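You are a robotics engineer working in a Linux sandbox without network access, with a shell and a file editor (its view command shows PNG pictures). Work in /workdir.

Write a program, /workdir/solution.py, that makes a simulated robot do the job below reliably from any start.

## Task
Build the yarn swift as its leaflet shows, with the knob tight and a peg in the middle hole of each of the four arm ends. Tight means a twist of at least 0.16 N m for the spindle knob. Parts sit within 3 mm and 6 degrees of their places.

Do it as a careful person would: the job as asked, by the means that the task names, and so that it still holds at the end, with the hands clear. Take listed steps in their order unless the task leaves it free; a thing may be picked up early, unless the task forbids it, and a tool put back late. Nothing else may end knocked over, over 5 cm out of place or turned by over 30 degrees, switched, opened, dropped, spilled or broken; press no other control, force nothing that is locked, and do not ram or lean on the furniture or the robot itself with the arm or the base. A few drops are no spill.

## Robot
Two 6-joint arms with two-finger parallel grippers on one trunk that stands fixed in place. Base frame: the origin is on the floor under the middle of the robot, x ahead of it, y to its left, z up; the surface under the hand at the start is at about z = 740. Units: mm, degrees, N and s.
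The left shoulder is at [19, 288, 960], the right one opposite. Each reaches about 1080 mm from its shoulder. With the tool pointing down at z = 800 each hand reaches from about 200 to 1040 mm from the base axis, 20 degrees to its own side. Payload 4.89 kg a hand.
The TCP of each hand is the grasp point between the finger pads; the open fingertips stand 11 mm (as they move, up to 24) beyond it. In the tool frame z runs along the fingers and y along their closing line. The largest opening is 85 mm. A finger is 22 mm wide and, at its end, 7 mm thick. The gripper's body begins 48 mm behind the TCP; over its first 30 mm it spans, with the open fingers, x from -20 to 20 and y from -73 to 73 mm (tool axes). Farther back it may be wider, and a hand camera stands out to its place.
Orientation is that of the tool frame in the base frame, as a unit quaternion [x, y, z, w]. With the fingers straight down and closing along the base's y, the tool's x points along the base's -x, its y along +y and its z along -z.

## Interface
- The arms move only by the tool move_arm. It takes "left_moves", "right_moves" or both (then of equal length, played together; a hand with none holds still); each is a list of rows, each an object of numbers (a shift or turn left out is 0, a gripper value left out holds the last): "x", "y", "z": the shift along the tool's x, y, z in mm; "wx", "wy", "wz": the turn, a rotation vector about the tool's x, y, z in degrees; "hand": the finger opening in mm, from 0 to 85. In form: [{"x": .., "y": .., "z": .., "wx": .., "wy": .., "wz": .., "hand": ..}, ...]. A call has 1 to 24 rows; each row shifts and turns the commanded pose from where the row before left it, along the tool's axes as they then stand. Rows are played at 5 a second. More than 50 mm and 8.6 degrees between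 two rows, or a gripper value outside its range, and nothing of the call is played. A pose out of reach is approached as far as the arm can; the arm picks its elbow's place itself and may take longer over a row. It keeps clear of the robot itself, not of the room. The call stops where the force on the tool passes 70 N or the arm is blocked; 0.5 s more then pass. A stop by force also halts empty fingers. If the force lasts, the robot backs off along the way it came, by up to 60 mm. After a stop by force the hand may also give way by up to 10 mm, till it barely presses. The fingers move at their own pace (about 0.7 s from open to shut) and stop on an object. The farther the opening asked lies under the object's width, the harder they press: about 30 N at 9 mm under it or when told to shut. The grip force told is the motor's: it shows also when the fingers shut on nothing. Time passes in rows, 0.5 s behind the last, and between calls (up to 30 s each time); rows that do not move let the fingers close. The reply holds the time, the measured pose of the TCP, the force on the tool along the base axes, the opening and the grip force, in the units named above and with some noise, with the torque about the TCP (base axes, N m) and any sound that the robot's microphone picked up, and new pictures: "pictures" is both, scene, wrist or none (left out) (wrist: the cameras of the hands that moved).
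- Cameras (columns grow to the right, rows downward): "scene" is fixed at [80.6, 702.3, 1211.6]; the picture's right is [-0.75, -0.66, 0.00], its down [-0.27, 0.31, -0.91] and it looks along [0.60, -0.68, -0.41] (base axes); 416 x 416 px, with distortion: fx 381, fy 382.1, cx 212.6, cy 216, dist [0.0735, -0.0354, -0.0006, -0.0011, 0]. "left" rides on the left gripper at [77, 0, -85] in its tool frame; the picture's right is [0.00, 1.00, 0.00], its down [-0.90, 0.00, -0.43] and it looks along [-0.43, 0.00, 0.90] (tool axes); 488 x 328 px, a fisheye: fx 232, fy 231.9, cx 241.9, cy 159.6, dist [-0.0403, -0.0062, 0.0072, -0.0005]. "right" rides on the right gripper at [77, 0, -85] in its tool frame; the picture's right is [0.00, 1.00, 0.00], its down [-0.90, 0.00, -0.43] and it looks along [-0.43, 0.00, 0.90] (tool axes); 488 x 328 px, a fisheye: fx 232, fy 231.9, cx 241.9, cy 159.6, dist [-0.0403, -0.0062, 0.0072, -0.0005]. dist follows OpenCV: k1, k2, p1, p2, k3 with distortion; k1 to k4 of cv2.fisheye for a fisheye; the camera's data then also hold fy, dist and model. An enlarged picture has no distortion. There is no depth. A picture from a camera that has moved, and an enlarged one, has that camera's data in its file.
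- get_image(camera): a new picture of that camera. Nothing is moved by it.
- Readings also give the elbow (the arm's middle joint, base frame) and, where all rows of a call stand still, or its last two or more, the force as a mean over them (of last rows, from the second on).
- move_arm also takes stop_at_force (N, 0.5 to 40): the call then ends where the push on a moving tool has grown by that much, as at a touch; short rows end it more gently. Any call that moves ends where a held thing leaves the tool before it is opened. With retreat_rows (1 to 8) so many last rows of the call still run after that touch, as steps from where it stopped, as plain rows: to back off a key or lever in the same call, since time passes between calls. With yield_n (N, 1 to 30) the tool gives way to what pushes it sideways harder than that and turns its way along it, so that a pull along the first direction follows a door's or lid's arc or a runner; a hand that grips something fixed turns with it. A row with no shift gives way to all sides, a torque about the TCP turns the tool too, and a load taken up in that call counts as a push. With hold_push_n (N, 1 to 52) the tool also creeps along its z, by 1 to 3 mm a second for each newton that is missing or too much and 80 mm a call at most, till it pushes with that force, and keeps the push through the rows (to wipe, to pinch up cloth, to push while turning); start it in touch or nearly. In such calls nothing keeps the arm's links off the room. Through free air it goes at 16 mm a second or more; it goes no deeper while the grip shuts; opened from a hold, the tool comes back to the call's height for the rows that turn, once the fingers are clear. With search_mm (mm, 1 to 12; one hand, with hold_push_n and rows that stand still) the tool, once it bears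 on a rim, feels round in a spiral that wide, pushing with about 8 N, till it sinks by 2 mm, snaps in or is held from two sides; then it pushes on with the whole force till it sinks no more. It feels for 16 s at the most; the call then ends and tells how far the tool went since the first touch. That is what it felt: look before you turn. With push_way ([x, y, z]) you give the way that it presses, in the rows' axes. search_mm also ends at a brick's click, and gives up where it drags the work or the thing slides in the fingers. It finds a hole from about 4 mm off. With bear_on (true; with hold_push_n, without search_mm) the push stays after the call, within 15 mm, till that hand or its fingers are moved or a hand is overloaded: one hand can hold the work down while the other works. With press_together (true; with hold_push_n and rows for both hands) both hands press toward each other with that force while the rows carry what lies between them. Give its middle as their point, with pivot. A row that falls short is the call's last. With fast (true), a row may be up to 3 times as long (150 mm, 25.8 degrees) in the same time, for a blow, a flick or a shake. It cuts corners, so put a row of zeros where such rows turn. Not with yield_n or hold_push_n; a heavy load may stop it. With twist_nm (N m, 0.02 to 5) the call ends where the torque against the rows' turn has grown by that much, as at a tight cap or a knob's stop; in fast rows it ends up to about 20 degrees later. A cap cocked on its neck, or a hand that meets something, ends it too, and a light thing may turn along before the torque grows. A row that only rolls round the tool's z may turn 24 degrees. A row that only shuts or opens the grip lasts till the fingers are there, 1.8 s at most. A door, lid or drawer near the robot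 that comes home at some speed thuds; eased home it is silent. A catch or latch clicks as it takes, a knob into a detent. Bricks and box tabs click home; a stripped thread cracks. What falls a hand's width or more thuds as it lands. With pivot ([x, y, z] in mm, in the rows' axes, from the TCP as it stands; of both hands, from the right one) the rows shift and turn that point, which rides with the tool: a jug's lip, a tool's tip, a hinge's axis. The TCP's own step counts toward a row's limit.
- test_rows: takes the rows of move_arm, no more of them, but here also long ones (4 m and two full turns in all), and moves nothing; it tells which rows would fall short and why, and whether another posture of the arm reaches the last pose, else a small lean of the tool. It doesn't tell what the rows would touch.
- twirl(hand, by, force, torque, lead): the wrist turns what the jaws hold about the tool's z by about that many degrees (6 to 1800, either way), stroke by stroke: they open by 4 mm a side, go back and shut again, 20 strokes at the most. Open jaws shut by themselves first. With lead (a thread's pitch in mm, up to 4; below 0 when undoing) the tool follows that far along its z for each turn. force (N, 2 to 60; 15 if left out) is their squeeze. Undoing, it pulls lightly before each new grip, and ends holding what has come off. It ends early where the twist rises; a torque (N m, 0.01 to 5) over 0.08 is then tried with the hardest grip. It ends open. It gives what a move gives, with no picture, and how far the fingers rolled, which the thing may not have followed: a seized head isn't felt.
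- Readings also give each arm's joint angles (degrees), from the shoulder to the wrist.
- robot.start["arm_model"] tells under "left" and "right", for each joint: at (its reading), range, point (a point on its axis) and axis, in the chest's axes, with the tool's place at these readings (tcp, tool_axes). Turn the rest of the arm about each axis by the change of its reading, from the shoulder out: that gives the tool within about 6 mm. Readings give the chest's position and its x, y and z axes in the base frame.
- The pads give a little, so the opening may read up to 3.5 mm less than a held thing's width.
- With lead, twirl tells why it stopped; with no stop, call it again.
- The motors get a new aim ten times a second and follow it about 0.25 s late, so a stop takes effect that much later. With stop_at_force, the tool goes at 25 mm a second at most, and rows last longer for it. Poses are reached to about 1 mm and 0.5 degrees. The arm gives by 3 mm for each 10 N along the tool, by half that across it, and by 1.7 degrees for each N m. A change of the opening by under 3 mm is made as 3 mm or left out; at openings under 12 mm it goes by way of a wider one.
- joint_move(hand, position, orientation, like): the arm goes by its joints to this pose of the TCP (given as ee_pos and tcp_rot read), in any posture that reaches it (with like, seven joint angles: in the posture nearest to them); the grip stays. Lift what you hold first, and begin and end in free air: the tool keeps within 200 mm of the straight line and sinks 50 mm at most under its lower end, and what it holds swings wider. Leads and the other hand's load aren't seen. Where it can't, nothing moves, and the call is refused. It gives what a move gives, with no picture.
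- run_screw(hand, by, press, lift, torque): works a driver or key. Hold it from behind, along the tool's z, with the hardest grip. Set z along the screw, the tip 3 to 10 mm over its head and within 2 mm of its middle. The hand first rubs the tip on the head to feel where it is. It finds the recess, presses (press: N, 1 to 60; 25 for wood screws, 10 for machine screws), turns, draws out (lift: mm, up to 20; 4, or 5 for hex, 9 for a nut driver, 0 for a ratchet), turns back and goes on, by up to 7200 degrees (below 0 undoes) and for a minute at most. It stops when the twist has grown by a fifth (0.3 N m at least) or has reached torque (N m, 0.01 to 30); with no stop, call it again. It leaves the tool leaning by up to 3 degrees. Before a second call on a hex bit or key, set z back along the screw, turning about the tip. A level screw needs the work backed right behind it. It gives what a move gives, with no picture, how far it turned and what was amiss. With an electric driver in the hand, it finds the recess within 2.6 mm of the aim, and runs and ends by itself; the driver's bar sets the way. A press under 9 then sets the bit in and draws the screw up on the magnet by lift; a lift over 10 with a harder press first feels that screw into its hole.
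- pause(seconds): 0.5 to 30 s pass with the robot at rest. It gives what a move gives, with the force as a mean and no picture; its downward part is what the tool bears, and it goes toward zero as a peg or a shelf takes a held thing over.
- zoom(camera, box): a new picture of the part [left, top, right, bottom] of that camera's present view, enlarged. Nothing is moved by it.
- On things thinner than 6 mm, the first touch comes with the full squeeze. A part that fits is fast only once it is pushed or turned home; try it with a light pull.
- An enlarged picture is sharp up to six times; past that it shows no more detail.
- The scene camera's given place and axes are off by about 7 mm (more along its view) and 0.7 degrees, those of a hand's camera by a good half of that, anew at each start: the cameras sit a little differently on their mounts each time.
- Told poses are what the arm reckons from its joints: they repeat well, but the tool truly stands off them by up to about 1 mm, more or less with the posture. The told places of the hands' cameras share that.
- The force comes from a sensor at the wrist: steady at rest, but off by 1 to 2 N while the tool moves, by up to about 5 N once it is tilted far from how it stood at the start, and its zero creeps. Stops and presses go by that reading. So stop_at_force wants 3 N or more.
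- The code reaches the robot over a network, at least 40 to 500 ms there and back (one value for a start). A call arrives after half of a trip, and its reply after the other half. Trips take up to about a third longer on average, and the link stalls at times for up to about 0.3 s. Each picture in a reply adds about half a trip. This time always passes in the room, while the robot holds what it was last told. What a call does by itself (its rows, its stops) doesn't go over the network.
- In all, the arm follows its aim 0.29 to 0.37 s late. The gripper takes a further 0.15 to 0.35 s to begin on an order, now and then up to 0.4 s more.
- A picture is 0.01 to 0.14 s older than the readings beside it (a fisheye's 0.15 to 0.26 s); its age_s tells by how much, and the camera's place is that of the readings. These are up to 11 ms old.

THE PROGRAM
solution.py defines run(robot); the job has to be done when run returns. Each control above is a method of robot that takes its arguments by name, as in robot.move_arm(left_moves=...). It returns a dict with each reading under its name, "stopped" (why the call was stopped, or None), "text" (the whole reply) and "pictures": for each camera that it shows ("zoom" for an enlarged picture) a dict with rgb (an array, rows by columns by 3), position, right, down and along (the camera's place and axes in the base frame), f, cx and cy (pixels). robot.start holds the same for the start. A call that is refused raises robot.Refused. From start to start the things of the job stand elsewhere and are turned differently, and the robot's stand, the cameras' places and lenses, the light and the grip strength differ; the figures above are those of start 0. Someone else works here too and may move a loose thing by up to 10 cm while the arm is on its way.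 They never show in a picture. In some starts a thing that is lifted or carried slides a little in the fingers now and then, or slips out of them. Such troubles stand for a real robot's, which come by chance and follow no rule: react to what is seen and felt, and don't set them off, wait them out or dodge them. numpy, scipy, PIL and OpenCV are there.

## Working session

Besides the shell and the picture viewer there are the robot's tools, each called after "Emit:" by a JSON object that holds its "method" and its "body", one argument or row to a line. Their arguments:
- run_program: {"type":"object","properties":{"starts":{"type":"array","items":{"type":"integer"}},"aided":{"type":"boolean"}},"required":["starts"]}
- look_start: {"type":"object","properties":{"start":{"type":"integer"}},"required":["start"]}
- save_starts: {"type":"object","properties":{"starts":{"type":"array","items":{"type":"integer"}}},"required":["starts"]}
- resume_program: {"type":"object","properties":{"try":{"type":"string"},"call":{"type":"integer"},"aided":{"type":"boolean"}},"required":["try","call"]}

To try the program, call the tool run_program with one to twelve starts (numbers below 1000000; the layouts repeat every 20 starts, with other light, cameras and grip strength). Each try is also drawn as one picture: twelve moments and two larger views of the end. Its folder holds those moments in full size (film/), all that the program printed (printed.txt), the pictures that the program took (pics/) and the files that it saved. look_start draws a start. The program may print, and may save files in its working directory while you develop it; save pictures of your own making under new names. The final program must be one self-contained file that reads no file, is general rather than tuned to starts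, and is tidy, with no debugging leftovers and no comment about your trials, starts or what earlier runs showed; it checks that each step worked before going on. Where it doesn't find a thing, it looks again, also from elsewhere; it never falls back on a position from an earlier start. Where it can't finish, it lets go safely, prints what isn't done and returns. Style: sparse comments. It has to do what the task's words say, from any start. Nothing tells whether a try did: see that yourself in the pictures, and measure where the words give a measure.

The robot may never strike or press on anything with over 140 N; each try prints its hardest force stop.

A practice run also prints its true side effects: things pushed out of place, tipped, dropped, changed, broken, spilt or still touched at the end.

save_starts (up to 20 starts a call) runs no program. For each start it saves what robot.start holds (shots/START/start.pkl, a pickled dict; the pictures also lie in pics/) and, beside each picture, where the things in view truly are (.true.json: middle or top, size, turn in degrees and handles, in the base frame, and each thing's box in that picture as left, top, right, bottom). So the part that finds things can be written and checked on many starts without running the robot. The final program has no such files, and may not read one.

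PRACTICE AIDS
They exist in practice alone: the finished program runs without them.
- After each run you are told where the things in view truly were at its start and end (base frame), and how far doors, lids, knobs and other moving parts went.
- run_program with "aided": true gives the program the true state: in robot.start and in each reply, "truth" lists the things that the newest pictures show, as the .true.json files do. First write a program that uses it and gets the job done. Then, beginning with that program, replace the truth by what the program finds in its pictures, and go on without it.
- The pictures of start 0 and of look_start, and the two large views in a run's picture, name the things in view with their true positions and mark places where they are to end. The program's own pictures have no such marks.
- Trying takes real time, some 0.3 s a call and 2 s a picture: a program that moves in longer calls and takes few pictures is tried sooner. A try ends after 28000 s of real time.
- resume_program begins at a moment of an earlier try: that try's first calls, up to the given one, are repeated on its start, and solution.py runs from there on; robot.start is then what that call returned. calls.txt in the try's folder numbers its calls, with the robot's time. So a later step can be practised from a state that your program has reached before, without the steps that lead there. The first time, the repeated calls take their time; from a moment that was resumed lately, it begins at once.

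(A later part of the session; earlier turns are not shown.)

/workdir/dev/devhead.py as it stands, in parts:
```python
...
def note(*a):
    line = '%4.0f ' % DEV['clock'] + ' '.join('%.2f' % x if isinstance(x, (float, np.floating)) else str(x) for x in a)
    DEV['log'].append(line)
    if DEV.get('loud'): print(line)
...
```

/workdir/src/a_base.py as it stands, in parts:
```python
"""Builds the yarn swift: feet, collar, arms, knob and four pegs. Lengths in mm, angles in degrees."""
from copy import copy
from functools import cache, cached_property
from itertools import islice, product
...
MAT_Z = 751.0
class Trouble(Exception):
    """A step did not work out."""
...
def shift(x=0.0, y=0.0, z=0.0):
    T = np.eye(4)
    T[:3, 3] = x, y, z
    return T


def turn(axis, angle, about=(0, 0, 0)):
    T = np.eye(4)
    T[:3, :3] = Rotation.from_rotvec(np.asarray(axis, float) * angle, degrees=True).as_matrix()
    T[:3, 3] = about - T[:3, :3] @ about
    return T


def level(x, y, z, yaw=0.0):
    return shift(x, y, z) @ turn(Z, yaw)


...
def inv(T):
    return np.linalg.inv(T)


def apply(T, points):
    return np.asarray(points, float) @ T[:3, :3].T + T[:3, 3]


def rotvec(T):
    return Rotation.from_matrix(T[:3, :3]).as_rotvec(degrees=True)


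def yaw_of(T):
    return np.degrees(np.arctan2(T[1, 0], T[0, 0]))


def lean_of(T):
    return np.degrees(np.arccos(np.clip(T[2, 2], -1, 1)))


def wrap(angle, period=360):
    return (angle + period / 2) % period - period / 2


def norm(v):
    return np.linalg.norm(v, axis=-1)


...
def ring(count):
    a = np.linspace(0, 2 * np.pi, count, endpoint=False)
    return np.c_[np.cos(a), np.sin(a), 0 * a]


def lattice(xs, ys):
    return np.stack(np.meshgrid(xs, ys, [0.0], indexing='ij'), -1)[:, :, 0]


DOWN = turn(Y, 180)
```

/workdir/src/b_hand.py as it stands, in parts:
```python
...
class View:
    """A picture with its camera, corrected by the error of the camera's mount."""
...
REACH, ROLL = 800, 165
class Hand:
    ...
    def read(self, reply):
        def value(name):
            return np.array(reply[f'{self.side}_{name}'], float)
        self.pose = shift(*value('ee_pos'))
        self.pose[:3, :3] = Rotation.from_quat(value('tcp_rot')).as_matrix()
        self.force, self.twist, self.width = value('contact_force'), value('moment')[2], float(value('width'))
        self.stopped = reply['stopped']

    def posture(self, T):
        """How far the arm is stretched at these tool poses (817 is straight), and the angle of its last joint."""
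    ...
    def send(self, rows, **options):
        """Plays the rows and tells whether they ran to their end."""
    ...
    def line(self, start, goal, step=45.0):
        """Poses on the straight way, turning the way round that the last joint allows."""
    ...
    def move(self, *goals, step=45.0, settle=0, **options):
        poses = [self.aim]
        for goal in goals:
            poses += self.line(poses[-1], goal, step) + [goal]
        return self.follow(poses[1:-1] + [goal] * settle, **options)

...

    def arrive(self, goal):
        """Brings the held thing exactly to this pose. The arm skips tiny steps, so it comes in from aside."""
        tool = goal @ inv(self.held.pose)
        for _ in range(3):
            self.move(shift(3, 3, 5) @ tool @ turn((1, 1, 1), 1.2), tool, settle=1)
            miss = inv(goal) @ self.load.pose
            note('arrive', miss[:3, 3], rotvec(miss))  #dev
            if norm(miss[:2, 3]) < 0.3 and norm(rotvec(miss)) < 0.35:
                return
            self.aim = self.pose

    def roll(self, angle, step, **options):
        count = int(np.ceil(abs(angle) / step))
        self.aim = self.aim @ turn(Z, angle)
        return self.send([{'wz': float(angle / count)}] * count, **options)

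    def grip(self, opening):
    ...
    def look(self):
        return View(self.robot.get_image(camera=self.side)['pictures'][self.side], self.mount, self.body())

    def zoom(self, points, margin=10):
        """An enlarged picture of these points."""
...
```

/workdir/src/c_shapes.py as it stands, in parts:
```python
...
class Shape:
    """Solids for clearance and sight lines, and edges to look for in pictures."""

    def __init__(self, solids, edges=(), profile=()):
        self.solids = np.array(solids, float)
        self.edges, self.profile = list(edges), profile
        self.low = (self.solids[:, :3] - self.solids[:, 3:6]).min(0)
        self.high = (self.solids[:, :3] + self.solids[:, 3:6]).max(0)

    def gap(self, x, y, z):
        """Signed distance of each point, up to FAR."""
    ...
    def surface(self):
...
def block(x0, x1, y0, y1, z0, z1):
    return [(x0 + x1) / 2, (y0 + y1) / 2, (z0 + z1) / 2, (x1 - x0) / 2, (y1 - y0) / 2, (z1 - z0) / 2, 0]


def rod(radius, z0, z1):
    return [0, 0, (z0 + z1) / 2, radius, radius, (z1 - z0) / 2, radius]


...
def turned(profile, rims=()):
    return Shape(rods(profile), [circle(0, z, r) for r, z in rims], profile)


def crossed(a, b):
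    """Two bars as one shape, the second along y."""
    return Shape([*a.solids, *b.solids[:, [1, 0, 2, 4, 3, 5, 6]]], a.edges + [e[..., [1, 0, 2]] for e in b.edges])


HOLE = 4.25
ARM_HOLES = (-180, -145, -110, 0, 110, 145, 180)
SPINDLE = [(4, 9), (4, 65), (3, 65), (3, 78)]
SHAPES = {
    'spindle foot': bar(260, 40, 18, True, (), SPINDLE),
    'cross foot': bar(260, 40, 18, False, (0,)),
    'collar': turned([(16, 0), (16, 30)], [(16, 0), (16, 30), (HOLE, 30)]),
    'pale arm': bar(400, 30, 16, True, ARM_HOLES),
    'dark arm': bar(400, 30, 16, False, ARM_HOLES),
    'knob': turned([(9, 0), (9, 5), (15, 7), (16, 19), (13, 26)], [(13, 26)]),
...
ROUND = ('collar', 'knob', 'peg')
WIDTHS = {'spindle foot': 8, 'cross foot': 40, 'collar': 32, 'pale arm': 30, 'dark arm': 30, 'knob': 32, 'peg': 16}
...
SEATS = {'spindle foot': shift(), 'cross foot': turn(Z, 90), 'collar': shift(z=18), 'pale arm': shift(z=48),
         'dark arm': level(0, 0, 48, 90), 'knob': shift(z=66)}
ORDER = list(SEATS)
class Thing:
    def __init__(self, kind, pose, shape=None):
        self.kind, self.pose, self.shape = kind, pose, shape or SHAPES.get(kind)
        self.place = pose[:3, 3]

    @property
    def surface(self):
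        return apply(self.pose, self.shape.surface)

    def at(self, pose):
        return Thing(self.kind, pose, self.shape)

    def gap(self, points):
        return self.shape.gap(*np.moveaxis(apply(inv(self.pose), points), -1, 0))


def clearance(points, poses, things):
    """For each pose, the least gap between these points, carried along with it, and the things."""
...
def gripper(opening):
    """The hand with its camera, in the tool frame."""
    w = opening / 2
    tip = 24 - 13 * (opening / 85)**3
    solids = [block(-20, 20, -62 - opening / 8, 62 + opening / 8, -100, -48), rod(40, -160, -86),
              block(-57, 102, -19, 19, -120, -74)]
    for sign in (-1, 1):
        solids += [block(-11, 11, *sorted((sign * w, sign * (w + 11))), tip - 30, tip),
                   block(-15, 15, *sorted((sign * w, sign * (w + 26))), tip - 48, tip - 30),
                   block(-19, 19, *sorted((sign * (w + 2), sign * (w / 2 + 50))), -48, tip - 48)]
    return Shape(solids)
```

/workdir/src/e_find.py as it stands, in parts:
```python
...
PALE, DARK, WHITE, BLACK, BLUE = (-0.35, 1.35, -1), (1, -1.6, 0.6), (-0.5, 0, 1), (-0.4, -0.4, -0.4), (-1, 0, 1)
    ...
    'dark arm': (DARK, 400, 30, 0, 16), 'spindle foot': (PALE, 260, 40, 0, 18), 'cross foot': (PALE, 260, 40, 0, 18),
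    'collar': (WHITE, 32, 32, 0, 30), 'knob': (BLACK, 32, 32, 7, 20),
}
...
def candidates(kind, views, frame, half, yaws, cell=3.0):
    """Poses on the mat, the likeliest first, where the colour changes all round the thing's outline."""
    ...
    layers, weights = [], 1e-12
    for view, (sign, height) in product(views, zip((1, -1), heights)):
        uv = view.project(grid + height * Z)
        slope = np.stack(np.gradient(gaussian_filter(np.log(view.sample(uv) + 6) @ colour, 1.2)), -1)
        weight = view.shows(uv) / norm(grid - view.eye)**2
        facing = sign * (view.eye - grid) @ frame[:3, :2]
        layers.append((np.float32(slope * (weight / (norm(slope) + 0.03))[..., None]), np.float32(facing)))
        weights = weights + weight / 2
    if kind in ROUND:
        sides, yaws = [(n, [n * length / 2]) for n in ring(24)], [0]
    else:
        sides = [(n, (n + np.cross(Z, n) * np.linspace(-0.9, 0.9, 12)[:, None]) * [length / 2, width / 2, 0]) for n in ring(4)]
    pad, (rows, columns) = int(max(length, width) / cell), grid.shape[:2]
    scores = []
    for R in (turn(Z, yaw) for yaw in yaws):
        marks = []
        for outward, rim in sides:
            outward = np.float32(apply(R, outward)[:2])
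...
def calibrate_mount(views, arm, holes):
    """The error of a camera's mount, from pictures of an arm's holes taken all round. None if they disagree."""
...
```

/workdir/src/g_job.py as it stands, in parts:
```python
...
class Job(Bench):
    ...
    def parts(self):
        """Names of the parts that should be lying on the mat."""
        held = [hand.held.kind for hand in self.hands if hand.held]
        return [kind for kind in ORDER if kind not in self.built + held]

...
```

View /workdir/m.png

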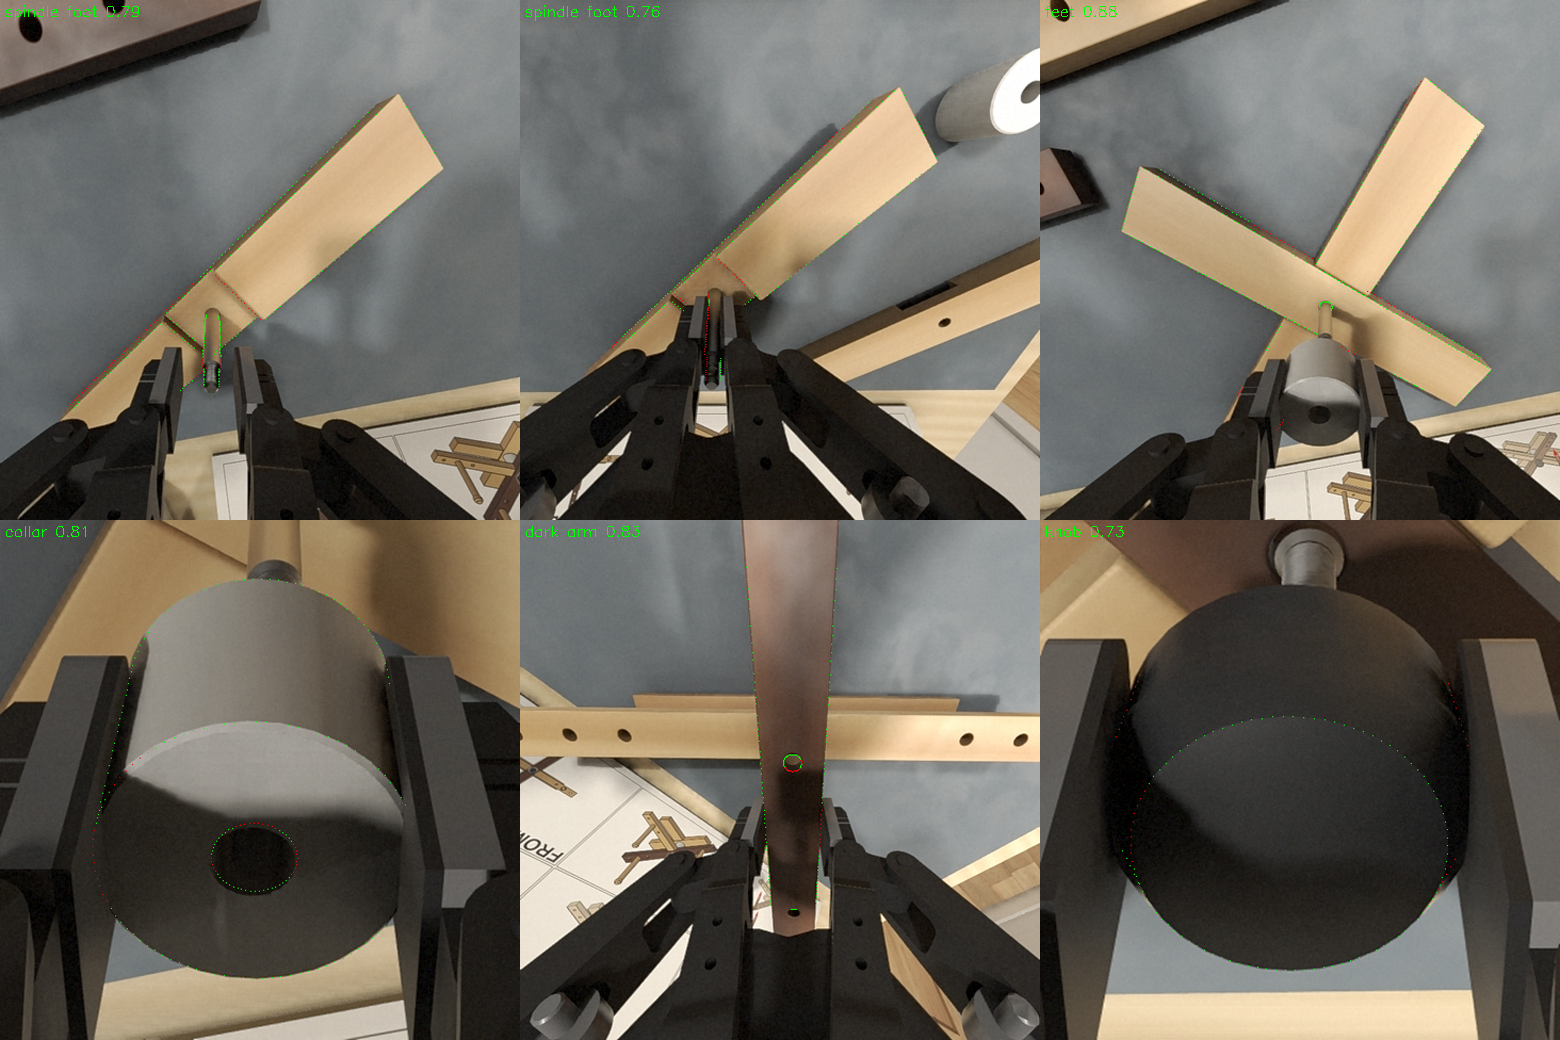

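```bash
cd /workdir; cp -r src /workdir/dev/src_023; python3 - <<'EOF'
import re
def sub(path, old, new):
    s = open(path).read(); assert s.count(old) == 1, (path, old, s.count(old)); open(path, 'w').write(s.replace(old, new))
sub('src/a_base.py', "from copy import copy\n", "from collections import Counter, namedtuple\nfrom copy import copy\n")
s = open('src/b_hand.py').read()
a, b = s.index("    def arrive("), s.index("    def roll(")
s = s[:a] + '''    def arrive(self, goal):
        """Goes to a pose as exactly as it can. The arm skips tiny turns, so it comes in from aside."""
        self.move(shift(z=4) @ goal @ turn((1, 1, 1), 1.2), goal, settle=1)
        note('arrive', (self.pose - goal)[:3, 3], rotvec(inv(goal) @ self.pose))  #dev
        self.aim = shift(*0.6 * (self.pose - goal)[:3, 3]) @ goal
        self.move(goal)

''' + s[b:]
s = s.replace('''    def roll(self, angle, step, **options):
        count = int(np.ceil(abs(angle) / step))
        self.aim = self.aim @ turn(Z, angle)
        return self.send([{'wz': float(angle / count)}] * count, **options)
''', '''    def roll(self, angle, step):
        count = max(1, int(np.ceil(abs(angle) / step)))
        self.aim = self.aim @ turn(Z, angle)
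        self.send([{'wz': float(angle / count)}] * count)
''')
open('src/b_hand.py', 'w').write(s)
sub('src/c_shapes.py', "a.edges + [e[..., [1, 0, 2]] for e in b.edges])", "a.edges + [e[..., [1, 0, 2]] for e in b.edges], a.profile)")
sub('src/c_shapes.py', "'collar': turned([(16, 0), (16, 30)], [(16, 0), (16, 30), (HOLE, 30)]),", "'collar': turned([(16, 0), (16, 30)], [(16, 0.3), (15.8, 30), (4.15, 30)]),")
sub('src/c_shapes.py', '''        self.place = pose[:3, 3]

''', '''        self.place = pose[:3, 3]
        self.upright = kind in ROUND and lean_of(pose) < 45
        self.fallen = kind in ROUND and not self.upright

''')
sub('src/c_shapes.py', "rod(40, -160, -86),\n              block(-57, 102, -19, 19, -120, -74)]", "rod(40, -160, -86),\n              rod(50, -290, -200), block(-57, 102, -19, 19, -120, -74)]")
sub('src/e_find.py', "'collar': (WHITE, 32, 32, 0, 30), 'knob': (BLACK, 32, 32, 7, 20),", "'collar': (WHITE, 32, 32, 0, 30), 'knob': (BLACK, 32, 32, 7, 20), 'peg': (PALE, 104, 15, 7, 9),")
sub('src/e_find.py', "    if kind in ROUND:\n        sides, yaws", "    if kind in ('collar', 'knob'):\n        sides, yaws")
EOF
cat > src/f_bench.py <<'EOF'


# ---------------------------------------------------------------- ways to handle the parts

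HOVER = 80
Way = namedtuple('Way', 'cost hand thing grip goal')


@cache
def grips(kind, fallen=False):
    """Tool poses to take a part at, in its own frame, and a cost for each."""
    height = {'spindle foot': 39, 'collar': 19, 'knob': 18, 'peg': 73}.get(kind)
    if fallen:
        ways = [(height - 3, 0, 0, lean, 32.5 - WIDTHS[kind] / 2, 0) for lean in (-55, -45, -35, 35, 45, 55)]
    elif height:
        yaws, leans = [0] if kind in ROUND else range(0, 180, 15), [0] if kind == 'peg' else (0, -22, 22)
        ways = [(height, yaw, 0, lean, 12, abs(lean) / 8) for lean in leans for yaw in yaws]
    else:
        # bars are taken beside their hole
        ways = [(14 + abs(lean) / 8, 0, 24 + 0.4 * WIDTHS[kind] + more, lean, 12, more / 10 + abs(lean) / 8)
                for more, lean in ((0, 0), (18, 0), (0, -20), (20, 20))]
    poses = [level(0, 0, z, yaw) @ DOWN @ shift(-beside) @ turn(Y, lean) @ shift(z=-depth) for z, yaw, beside, lean, depth, _ in ways]
    return np.array(poses), np.array(ways)[:, -1]


def alike(kind, pose):
    """The poses that are the same for this part."""
    return [pose @ turn(Z, yaw) for yaw in range(0, 360, 15 if Thing(kind, pose).upright else 180)]


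def on_side(kind):
    """A round part lying along x, about its middle."""
    return shift(z=WIDTHS[kind] / 2) @ turn(Y, 90) @ shift(z=-SHAPES[kind].high[2] / 2)


def footprint(kind):
    x, y, _ = SHAPES[kind].high
    if kind in ROUND:
        return ring(12) * x + 8 * Z
    return lattice(np.linspace(-x, x, int(x / 7)), (-y, y)).reshape(-1, 3) + 8 * Z


def room(kind, poses, stage):
    """For a part lying at these poses in the swift's frame: its gap, and its hand's, to the swift's first parts."""
    zones = [rod(62, -99, 99)]
    for earlier in ORDER[:stage]:
        x, y, _ = np.abs(apply(SEATS[earlier], SHAPES[earlier].high))
        zones.append(block(-x, x, -y, y, -99, 99))
    built = [Thing('zone', shift(), Shape(zones))]
    fingers = apply(grips(kind)[0][0], lattice(np.linspace(-20, 20, 3), np.linspace(-66, 66, 7)).reshape(-1, 3))
    for_hand = [clearance(apply(turn(Z, yaw), fingers), poses, built) for yaw in (range(0, 180, 30) if kind in ROUND else (0, 180))]
    return np.minimum(clearance(footprint(kind), poses, built), np.max(for_hand, 0))


# ---------------------------------------------------------------- what lies where

class Bench:
    """Keeps track of the things, and moves the hands between them."""

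    def __init__(self, robot):
        self.robot = robot
        self.hands = [Hand(robot, 'left'), Hand(robot, 'right')]
        self.mat = self.base = None
        self.loose, self.built, self.filled = [], [], []
        self.spin = 0.0

    def hole(self, end):
        """The mouth of the middle hole in one of the arm ends 0 to 3; the even ones are the pale arm's."""
        return self.base @ turn(Z, self.spin + 90 * end) @ shift(145, 0, 64)

    def seat(self, kind):
        return self.base @ turn(Z, self.spin if 'arm' in kind else 0) @ SEATS[kind]

    def swift(self):
        return ([Thing(kind, self.seat(kind)) for kind in self.built]
                + [Thing('peg', self.hole(end) @ shift(z=-TENON)) for end in self.filled])

    def part(self, kind):
        return next((thing for thing in self.loose if thing.kind == kind), None)

    def take_off(self, part):
        self.loose = [thing for thing in self.loose if thing.kind != part.kind or norm(thing.place - part.place) > 25]

    def things(self, but=None):
        rest = copy(self)
        if but:
            rest.take_off(but)
        return rest.loose + self.swift() + [Thing('behind', self.mat)]

    def fixtures(self):
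        return [thing for thing in self.things() if thing.kind not in SEATS]

    def nearest(self, place):
        return min(self.hands, key=lambda hand: norm(hand.pose[:3, 3] - place))

    def routes(self, start, goal):
        """Lists of stops between two poses, the most direct first."""
        yield [start, goal]
        low, high = sorted((start[2, 3], goal[2, 3]))
        for height in [*np.arange(high, 1120, 15), *np.arange(high - 30, low, -30)]:
            up, over = (shift(z=height - T[2, 3]) @ T for T in (start, goal))
            way = over[:3, 3] - up[:3, 3]
            for bend in ([], [shift(*way) @ up], [shift(*-way) @ over]):
                yield [start] * int(height < start[2, 3]) + [up, *bend, over] + [goal] * int(height < goal[2, 3])

    def travel(self, hand, goal, opening=None):
        """Goes to a pose by a low way that is clear of everything."""
        if opening and opening < hand.width - 8:
            hand.grip(opening)
        points = gripper(round(max(hand.width, opening or 0))).surface
        points = np.r_[points, hand.held.surface] if hand.held else points
        best, route = 3, None
        for stops in self.routes(hand.aim, goal):
            poses = stops[:1] + [T for a, b in zip(stops, stops[1:]) for T in hand.line(a, b, 12)]
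            merit = min(12, REACH + 17 - hand.posture(poses)[0].max())
            if merit > best + 0.5 and (merit := min(merit, clearance(points, poses, self.things()).min())) > best + 0.5:
                best, route = merit, stops
            if best > 11.5:
                break
        if route is None:
            raise Trouble(f'no clear way for the {hand.side} hand')
        note('travel', hand.side, best, route[0][2, 3], len(route)) if best < 11.5 else None  #dev
        stops = [hand.aim, *route]
        hand.move(*[b for a, b in zip(stops, route) if not np.allclose(a, b) and not np.allclose(b, goal)], goal,
                  opening=opening, settle=2)

    def rest(self, hand):
        goal = self.mat @ level(-150, 430 * hand.sign, 270) @ DOWN
        if norm((hand.pose - goal)[:3, 3]) > 30:
            self.travel(hand, goal)

    def give_way_to(self, hand):
        self.rest(self.hands[1 - self.hands.index(hand)])


class Lookout(Bench):
    """Finds and measures the things."""

    def find_mat(self):
        views = [View(picture) for picture in self.robot.start['pictures'].values()]
        for spread in (200, 320, None):
            found = next(candidates('mat', views, shift(680, 0, MAT_Z), (450, 800), np.arange(-15, 16, 1.5), 6), None)
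            note('mat', found and (say(found[0].pose), found[1]))  #dev
            if found and found[1] > 0.28:
                self.mat = found[0].pose
                return
            if spread is None:
                raise Trouble('the mat with the parts was not found')
            for hand in self.hands:
                hand.move(level(620, spread * hand.sign, 1100) @ DOWN, settle=2)
            views = [hand.look() for hand in self.hands]

    def survey(self, wanted):
        """Finds the wanted things anew, and looks from other places for what is missing."""
        missing, stale = list(wanted), self.loose
        self.loose = [thing for thing in stale if thing.kind not in wanted]
        for x, y, z, yaw in ((-40, 210, 300, 0), (40, 170, 260, 0), (-50, 300, 230, -25), (-20, 150, 280, 40)):
            for hand in self.hands:
                self.travel(hand, self.mat @ level(x, y * hand.sign, z, yaw * hand.sign) @ DOWN, None if hand.held else 85)
            views = [hand.look() for hand in self.hands]
            if 'stand' in missing:
                found = next(candidates('mat', views, self.mat, (230, 470), np.arange(-2, 2.1, 0.5)), None)
                self.mat = found[0].pose if found else self.mat
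            missing = [kind for kind in missing if not self.find(kind, views)]
            if not missing:
                return
        raise Trouble('not found: ' + ', '.join(missing))

    def find(self, kind, views):
        if kind == 'swift':
            return self.find_swift(views)
        if kind == 'peg':
            return self.find_pegs(views)
        thing = self.spot(kind, views, self.things())
        self.loose += [thing] * bool(thing)
        return bool(thing)

    def spot(self, kind, views, others, height=0):
        """Searches the mat for a thing, and confirms it in an enlarged picture."""
        guesses = []
        taken = [thing for thing in others if height == 0 and thing.place[2] < MAT_Z + 5]
        found = candidates(kind, views, self.mat @ shift(z=height), (225, 465), np.arange(0, 180, 3))
        free = ((guess, score) for guess, score in islice(found, 40) if all(t.gap(guess.place + 5 * Z) > 8 for t in taken))
        for guess, score in islice(free, 6 if kind in ROUND else 3):
            eye = min(views, key=lambda view: norm(view.eye - guess.place))
            thing, share = fit(guess, [eye], (10, 10, 0, 0, 0, 3), others)
            guesses.append((score + share * (1 if kind in ROUND else 0.3), thing, self.hands[views.index(eye)]))
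        for _, thing, hand in sorted(guesses, key=lambda guess: -guess[0])[:2]:
            view = hand.zoom(thing.surface)
            thing, share = fit(thing, [view], (4, 4, 0, 0, 0, 1.5), others)
            post = 'foot' in kind and fit(Thing('spindle', thing.pose), [hand.zoom(Thing('spindle', thing.pose).surface)], (2, 2, 0, 0, 0, 0))[1]
            note('spot', kind, hand.side, say(thing.pose), share, post, off(thing))  #dev
            if share > 0.55 and (post > 0.45) == (kind == 'spindle foot'):
                return thing
        return None

    def find_pegs(self, views):
        stand = self.part('stand')
        if not stand:
            return False
        self.loose = [thing for thing in self.loose if thing.kind != 'peg']
        pegs = [Thing('peg', stand.pose @ shift(x, y, 16 - TENON)) for x, y in product((-30, 30), repeat=2)]
        view = self.nearest(stand.place).zoom(np.concatenate([peg.surface for peg in pegs]))
        for peg in sorted(pegs, key=lambda peg: norm(peg.place - view.eye)):
            found, share = fit(peg, [view], (2, 2, 0, 0, 0, 0), self.things())
            note('stand peg', say(inv(peg.pose) @ found.pose), share)  #dev
            self.loose += [peg] * bool(share > 0.45)
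        count = sum(thing.kind == 'peg' for thing in self.things() + [hand.held for hand in self.hands if hand.held])
        return count >= 4

    def find_swift(self, views):
        feet, arms = self.feet(), self.arms()
        others = self.loose + [Thing('behind', self.mat)]
        top = self.spot((arms or feet).kind, views, others, 48 if arms else 0)
        if not top:
            return False
        if arms:
            view = self.nearest(top.place).zoom(apply(shift(*top.place), ring(8) * 130 - 40 * Z))
            tries = [fit(feet.at(level(*top.place[:2], MAT_Z, yaw)), [view], (3, 3, 0, 0, 0, 4), [top, *others]) for yaw in range(0, 90, 6)]
            found, share = max(tries, key=lambda found: found[1])
            note('feet', say(found.pose), share, off(found))  #dev
            if share < 0.4:
                return False
        else:
            found = top
        before = yaw_of(self.base)
        self.base = level(*found.place, before + wrap(yaw_of(found.pose) - before, 90 if feet.kind == 'feet' else 180))
        if arms:
            self.spin = wrap(self.spin + wrap(yaw_of(top.pose) - yaw_of(self.arms().pose), 90 if top.kind == 'arms' else 180))
        return True

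    def feet(self):
        return Thing('feet' if 'cross foot' in self.built else 'spindle foot', self.base)

    def arms(self):
        if 'dark arm' in self.built:
            return Thing('arms', self.seat('dark arm'))
        return Thing('pale arm', self.seat('pale arm')) if 'pale arm' in self.built else None

    def close_ups(self, hand, thing):
        """An enlarged picture of a thing, and of a long one's middle as well."""
        points, out = thing.surface, norm(thing.shape.surface[:, :2])
        return [hand.zoom(points[out < radius]) for radius in ((140,) if thing.kind in ROUND else (140, 32))]

    def inspect(self, thing, views, spread, others, axes=None, least=0.5):
        """Measures a thing where it is expected."""
        found, share = fit(thing, views, spread, others, axes)
        note('see', thing.kind, say(inv(thing.pose) @ found.pose), share, off(found))  #dev
        if share < least:
            raise Trouble(f'the {thing.kind} is not where it should be')
        return found

    def locate(self, hand, play=4):
        """Measures where the swift stands and how its arms are turned."""
        feet, arms = self.feet(), self.arms()
        views = self.close_ups(hand, arms or feet)
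        if arms:
            found = self.inspect(arms, views, (5, 5, 1, 1, 1, play), [t for t in self.things() if 'arm' not in t.kind])
            self.spin += wrap(yaw_of(found.pose) - yaw_of(arms.pose))
            self.base = shift(*(found.place - arms.place)[:2]) @ self.base
            spread = (0.3, 0.3, 1, 0, 0, play)
        else:
            spread = (6, 6, 0.5, 0, 0, play)
        found = self.inspect(self.feet(), views, spread, [t for t in self.things() if 'foot' not in t.kind], least=0.35)
        self.spin = wrap(self.spin - wrap(yaw_of(found.pose) - yaw_of(self.base))) if arms else 0.0
        self.base = level(*found.place[:2], MAT_Z, yaw_of(found.pose))

    def measure_load(self, hand):
        """Measures how the held part sits between the fingers. Mostly it can only have sunk or swung."""
        load = hand.load
        views = self.close_ups(hand, load)
        for view in views:
            view.blinds = view.blinds[:1]
        pads = level(*apply(hand.pose, 12 * Z), np.degrees(np.arctan2(hand.pose[0, 1], -hand.pose[1, 1])))
        found, share = fit(load, views, (0, 0.7, 5, 0.7, 5, 0.7), [], pads)
        note('load', load.kind, say(inv(load.pose) @ found.pose), share, off(found))  #dev
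        if share < 0.65:
            again, better = fit(load, views, (10, 1, 15, 1, 20, 3), [], pads)
            note('load again', say(inv(load.pose) @ again.pose), better, off(again))  #dev
            if better > share + 0.12:
                found, share = again, better
        if share > 0.4:
            hand.held = found.at(inv(hand.pose) @ found.pose)
        return share > 0.4

    def calibrate(self, hand):
        arm = self.part('pale arm')
        end = np.sign(arm.pose[1, 0]) * hand.sign
        holes = np.array([(end * x, 0, 16) for x in ARM_HOLES[-3:]], float)
        self.give_way_to(hand)
        views = []
        for yaw, back in ((-90, (70, 40, 162)), (0, (70, -40, 162)), (90, (70, 40, 162)),
                          (90, (30, 0, 75)), (0, (30, 0, 75)), (-90, (30, 0, 75))):
            self.travel(hand, level(*apply(arm.pose, holes[1]), yaw) @ DOWN @ shift(*-np.array(back)))
            views.append(hand.zoom(apply(arm.pose, holes), 20))
        mount = calibrate_mount(views, arm, holes)
        if mount is None:
            raise Trouble(f'the {hand.side} camera could not be calibrated')
        hand.mount = mount


class Planner(Lookout):
    """Chooses places, hands and grips."""

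    def __init__(self, robot):
        super().__init__(robot)
        self.random, self.variety = np.random.default_rng(0), 0

    def choose(self, thing, goals, others, hands=None):
        """The cheapest way to move a part to one of the goals, or None. After setbacks other ways get a chance."""
        starts, (poses, costs) = alike(thing.kind, thing.pose), grips(thing.kind, thing.fallen)
        ends, count = np.array([*starts, *goals])[:, None] @ poses, len(starts)
        fingers = gripper(WIDTHS[thing.kind] + 14).surface
        gaps = clearance(fingers, ends, others)
        lowest = (ends[..., 2, :3] @ fingers.T).min(-1) + ends[..., 2, 3]
        ways = []
        for hand in hands or self.hands:
            stretch, roll = hand.posture(shift(z=HOVER) @ ends)
            cost = np.maximum(12 - gaps, 0) / 4 + np.maximum(stretch - 750, 0) / 40 + (roll / 150)**2
            cost += self.random.random(cost.shape) * self.variety
            cost[(gaps < 2.5) | (lowest < MAT_Z + 1) | (stretch > REACH) | (np.abs(roll) > ROLL)] = np.inf
            cost = costs + (cost + stretch / 800)[:count, None] + cost[count:] + np.abs(roll[:count, None] - roll[count:]) / 300
            start, goal, grip = np.unravel_index(cost.argmin(), cost.shape)
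            if cost.min() < np.inf:
                ways.append(Way(cost.min(), hand, thing.at(starts[start]), poses[grip], goals[goal]))
        return min(ways, key=lambda way: way.cost, default=None)

    def spare_spots(self, thing):
        """Free places on the mat, the best first, where a part is out of the way and can be fetched again."""
        kind, others = thing.kind, self.things(but=thing)
        yaws = [0] if kind in ROUND else range(0, 180, 15)
        places = lattice(np.linspace(-156, 156, 53), np.linspace(-390, 390, 53)).reshape(-1, 3)
        poses = np.tile([turn(Z, yaw) for yaw in yaws], (len(places), 1, 1))
        poses[:, :3, 3] = places.repeat(len(yaws), 0)
        extent = np.abs(poses[:, :2, 3]) + np.abs(poses[:, :2, :2]) @ SHAPES[kind].high[:2]
        poses = self.mat @ poses[(extent < ((155, 395) if kind in ROUND else (173, 442))).all(1)]
        gaps = clearance(footprint(kind), poses, others)
        poses, gaps = poses[gaps > 7], gaps[gaps > 7]
        if kind in ORDER[1:]:
            gaps = np.minimum(gaps, room(kind, inv(self.base) @ poses, ORDER.index(kind)))
        stretch = np.min([hand.posture(poses @ shift(z=110) @ DOWN)[0] for hand in self.hands], 0)
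        cost = norm(poses[:, :3, 3] - thing.place) / 150 + np.maximum(24 - gaps, 0) / 4 + np.maximum(stretch - 700, 0) / 30
        for i in [i for i in np.argsort(cost) if gaps[i] > 7][:60:4]:
            if self.choose(thing.at(poses[i]), alike(kind, self.seat(kind)), self.fixtures()):
                yield poses[i]

    def way_aside(self, thing):
        for spot in self.spare_spots(thing):
            if not np.allclose(np.abs(inv(spot) @ thing.pose)[:2], np.eye(4)[:2], atol=[0.1, 0.1, 0.5, 12]):
                if way := self.choose(thing, alike(thing.kind, spot), self.things(but=thing)):
                    return way
        return None

    def next_move(self):
        """The way to move the next part of the leaflet, or else one that has to make way or to be stood up."""
        thing, *later = (self.part(kind) for kind in ORDER[len(self.built):])
        for other in later:
            if other.fallen or room(other.kind, [inv(self.base) @ other.pose], len(self.built) + 1)[0] < 5:
                return self.way_aside(other)
        goals, others = alike(thing.kind, self.seat(thing.kind)), self.things(but=thing)
        if not thing.fallen and (way := self.choose(thing, goals, others)):
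            return way
        for other in later:
            if not thing.fallen and self.choose(thing, goals, [t for t in others if t is not other]):
                return self.way_aside(other)
        return self.way_aside(thing)

    def rehearse(self, site, limit):
        """What it would cost to build the swift at this site."""
        trial = copy(self)
        trial.base, trial.built = site, []
        total = 0
        while len(trial.built) < len(ORDER) and total < limit:
            way = trial.next_move()
            if way is None:
                return np.inf
            total += way.cost + 2
            trial.take_off(way.thing)
            if norm((way.goal - site)[:2, 3]) < 1:
                trial.built.append(way.thing.kind)
            else:
                trial.loose.append(way.thing.at(way.goal))
        return total

    def choose_site(self):
        """Where to set the spindle foot down: clear of the fixtures, within reach, and few parts have to make way."""
        places = lattice(np.arange(-30, 91, 5), np.arange(-150, 251, 10)).reshape(-1, 3)
        sites = self.mat @ np.array([shift(*place) for place in places])[:, None] @ [turn(Z, a) for a in range(0, 180, 5)]
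        sites = sites.reshape(-1, 4, 4)
        feet = np.abs(apply(inv(self.mat), sites[:, None, :3, 3] + 130 * ring(4) @ sites[:, :3, :3].transpose(0, 2, 1)))
        arms = np.concatenate([apply(SEATS[kind], footprint(kind)) for kind in ('pale arm', 'dark arm')])
        gaps = clearance(arms, sites, self.fixtures())
        good = (gaps > 12) & (feet[..., 0].max(1) < 160)
        sites, cost = sites[good], np.maximum(25 - gaps[good], 0) / 15
        for stage, kind in enumerate(ORDER):
            if stage:
                gaps = room(kind, inv(sites) @ self.part(kind).pose, stage)
                cost += np.where(gaps < 8, 5, np.maximum(25 - gaps, 0) / 12)
            stretch = np.min([np.maximum(hand.posture(sites @ shift(z=120) @ DOWN)[0],
                                         hand.posture(shift(*self.part(kind).place + 90 * Z) @ DOWN)[0] - 25)
                              for hand in self.hands], 0)
            cost += np.maximum(stretch - 740, 0) / 50
        best, site = 50 + 20 * self.variety, None
        for attempt in range(30):
            i = cost.argmin()
            total = self.rehearse(sites[i], best - cost[i]) + cost[i]
            if total < best:
                best, site = total, sites[i]
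            if site is not None and attempt >= 5:
                break
            cost[np.abs(sites - sites[i])[:, :2].reshape(-1, 8) @ [100, 0, 0, 1, 100, 0, 0, 1] < 45] = np.inf
        if site is None:
            raise Trouble('no room for the swift on the mat')
        note('site', say(inv(self.mat) @ site), best)  #dev
        return site

    def turning_site(self, hand):
        """The nearest place where the arms turn all round, and where this hand and the pegs' hand reach."""
        hubs = apply(self.mat, lattice(np.arange(-30, 60, 5), np.arange(-200, 201, 5)).reshape(-1, 3))
        poses = np.array([shift(*hub) for hub in hubs])
        gaps = clearance(ring(120) * 201 + 45 * Z, poses, self.fixtures())
        other = min(self.hands, key=lambda hand: hand.posture(self.part('stand').pose @ DOWN)[0])
        arc = [turn(Z, angle * -other.sign) @ shift(145, 0, 155) @ DOWN for angle in range(135, 300, 20)]
        stretch = np.maximum(other.posture(poses[:, None] @ arc)[0].max(1), hand.posture(poses @ shift(z=130) @ DOWN)[0])
        cost = np.maximum(28 - gaps, 0) / 8 + np.maximum(stretch - 720, 0) / 30 + norm(hubs - self.base[:3, 3]) / 200
        cost[(gaps < 12) | (stretch > REACH)] = np.inf
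        if cost.min() == np.inf:
            raise Trouble('no room for the arms to turn')
        note('turning site', apply(inv(self.mat), hubs[cost.argmin()]), gaps[cost.argmin()], stretch[cost.argmin()])  #dev
        return hubs[cost.argmin()]

    def peg_ways(self, spin):
        """For each empty arm end, with the arms turned so, the best way to bring a peg there."""
        trial = copy(self)
        trial.spin, ways = spin, {}
        for end in set(range(4)) - set(self.filled):
            goals = [trial.hole(end) @ level(0, 0, -TENON, yaw) for yaw in (0, 180)]
            found = [trial.choose(peg, goals, trial.things(but=peg)) for peg in self.loose if peg.kind == 'peg']
            if any(found):
                ways[end] = min(filter(None, found), key=lambda way: way.cost)
        return ways
EOF
python3 - <<'EOF'
p='/workdir/src/c_shapes.py'; s=open(p).read()
s=s.replace("HOLE = 4.25\n","HOLE, TENON, TIP = 4.25, 14, 78\n"); open(p,'w').write(s)
EOF
```

```text
(no output)
```

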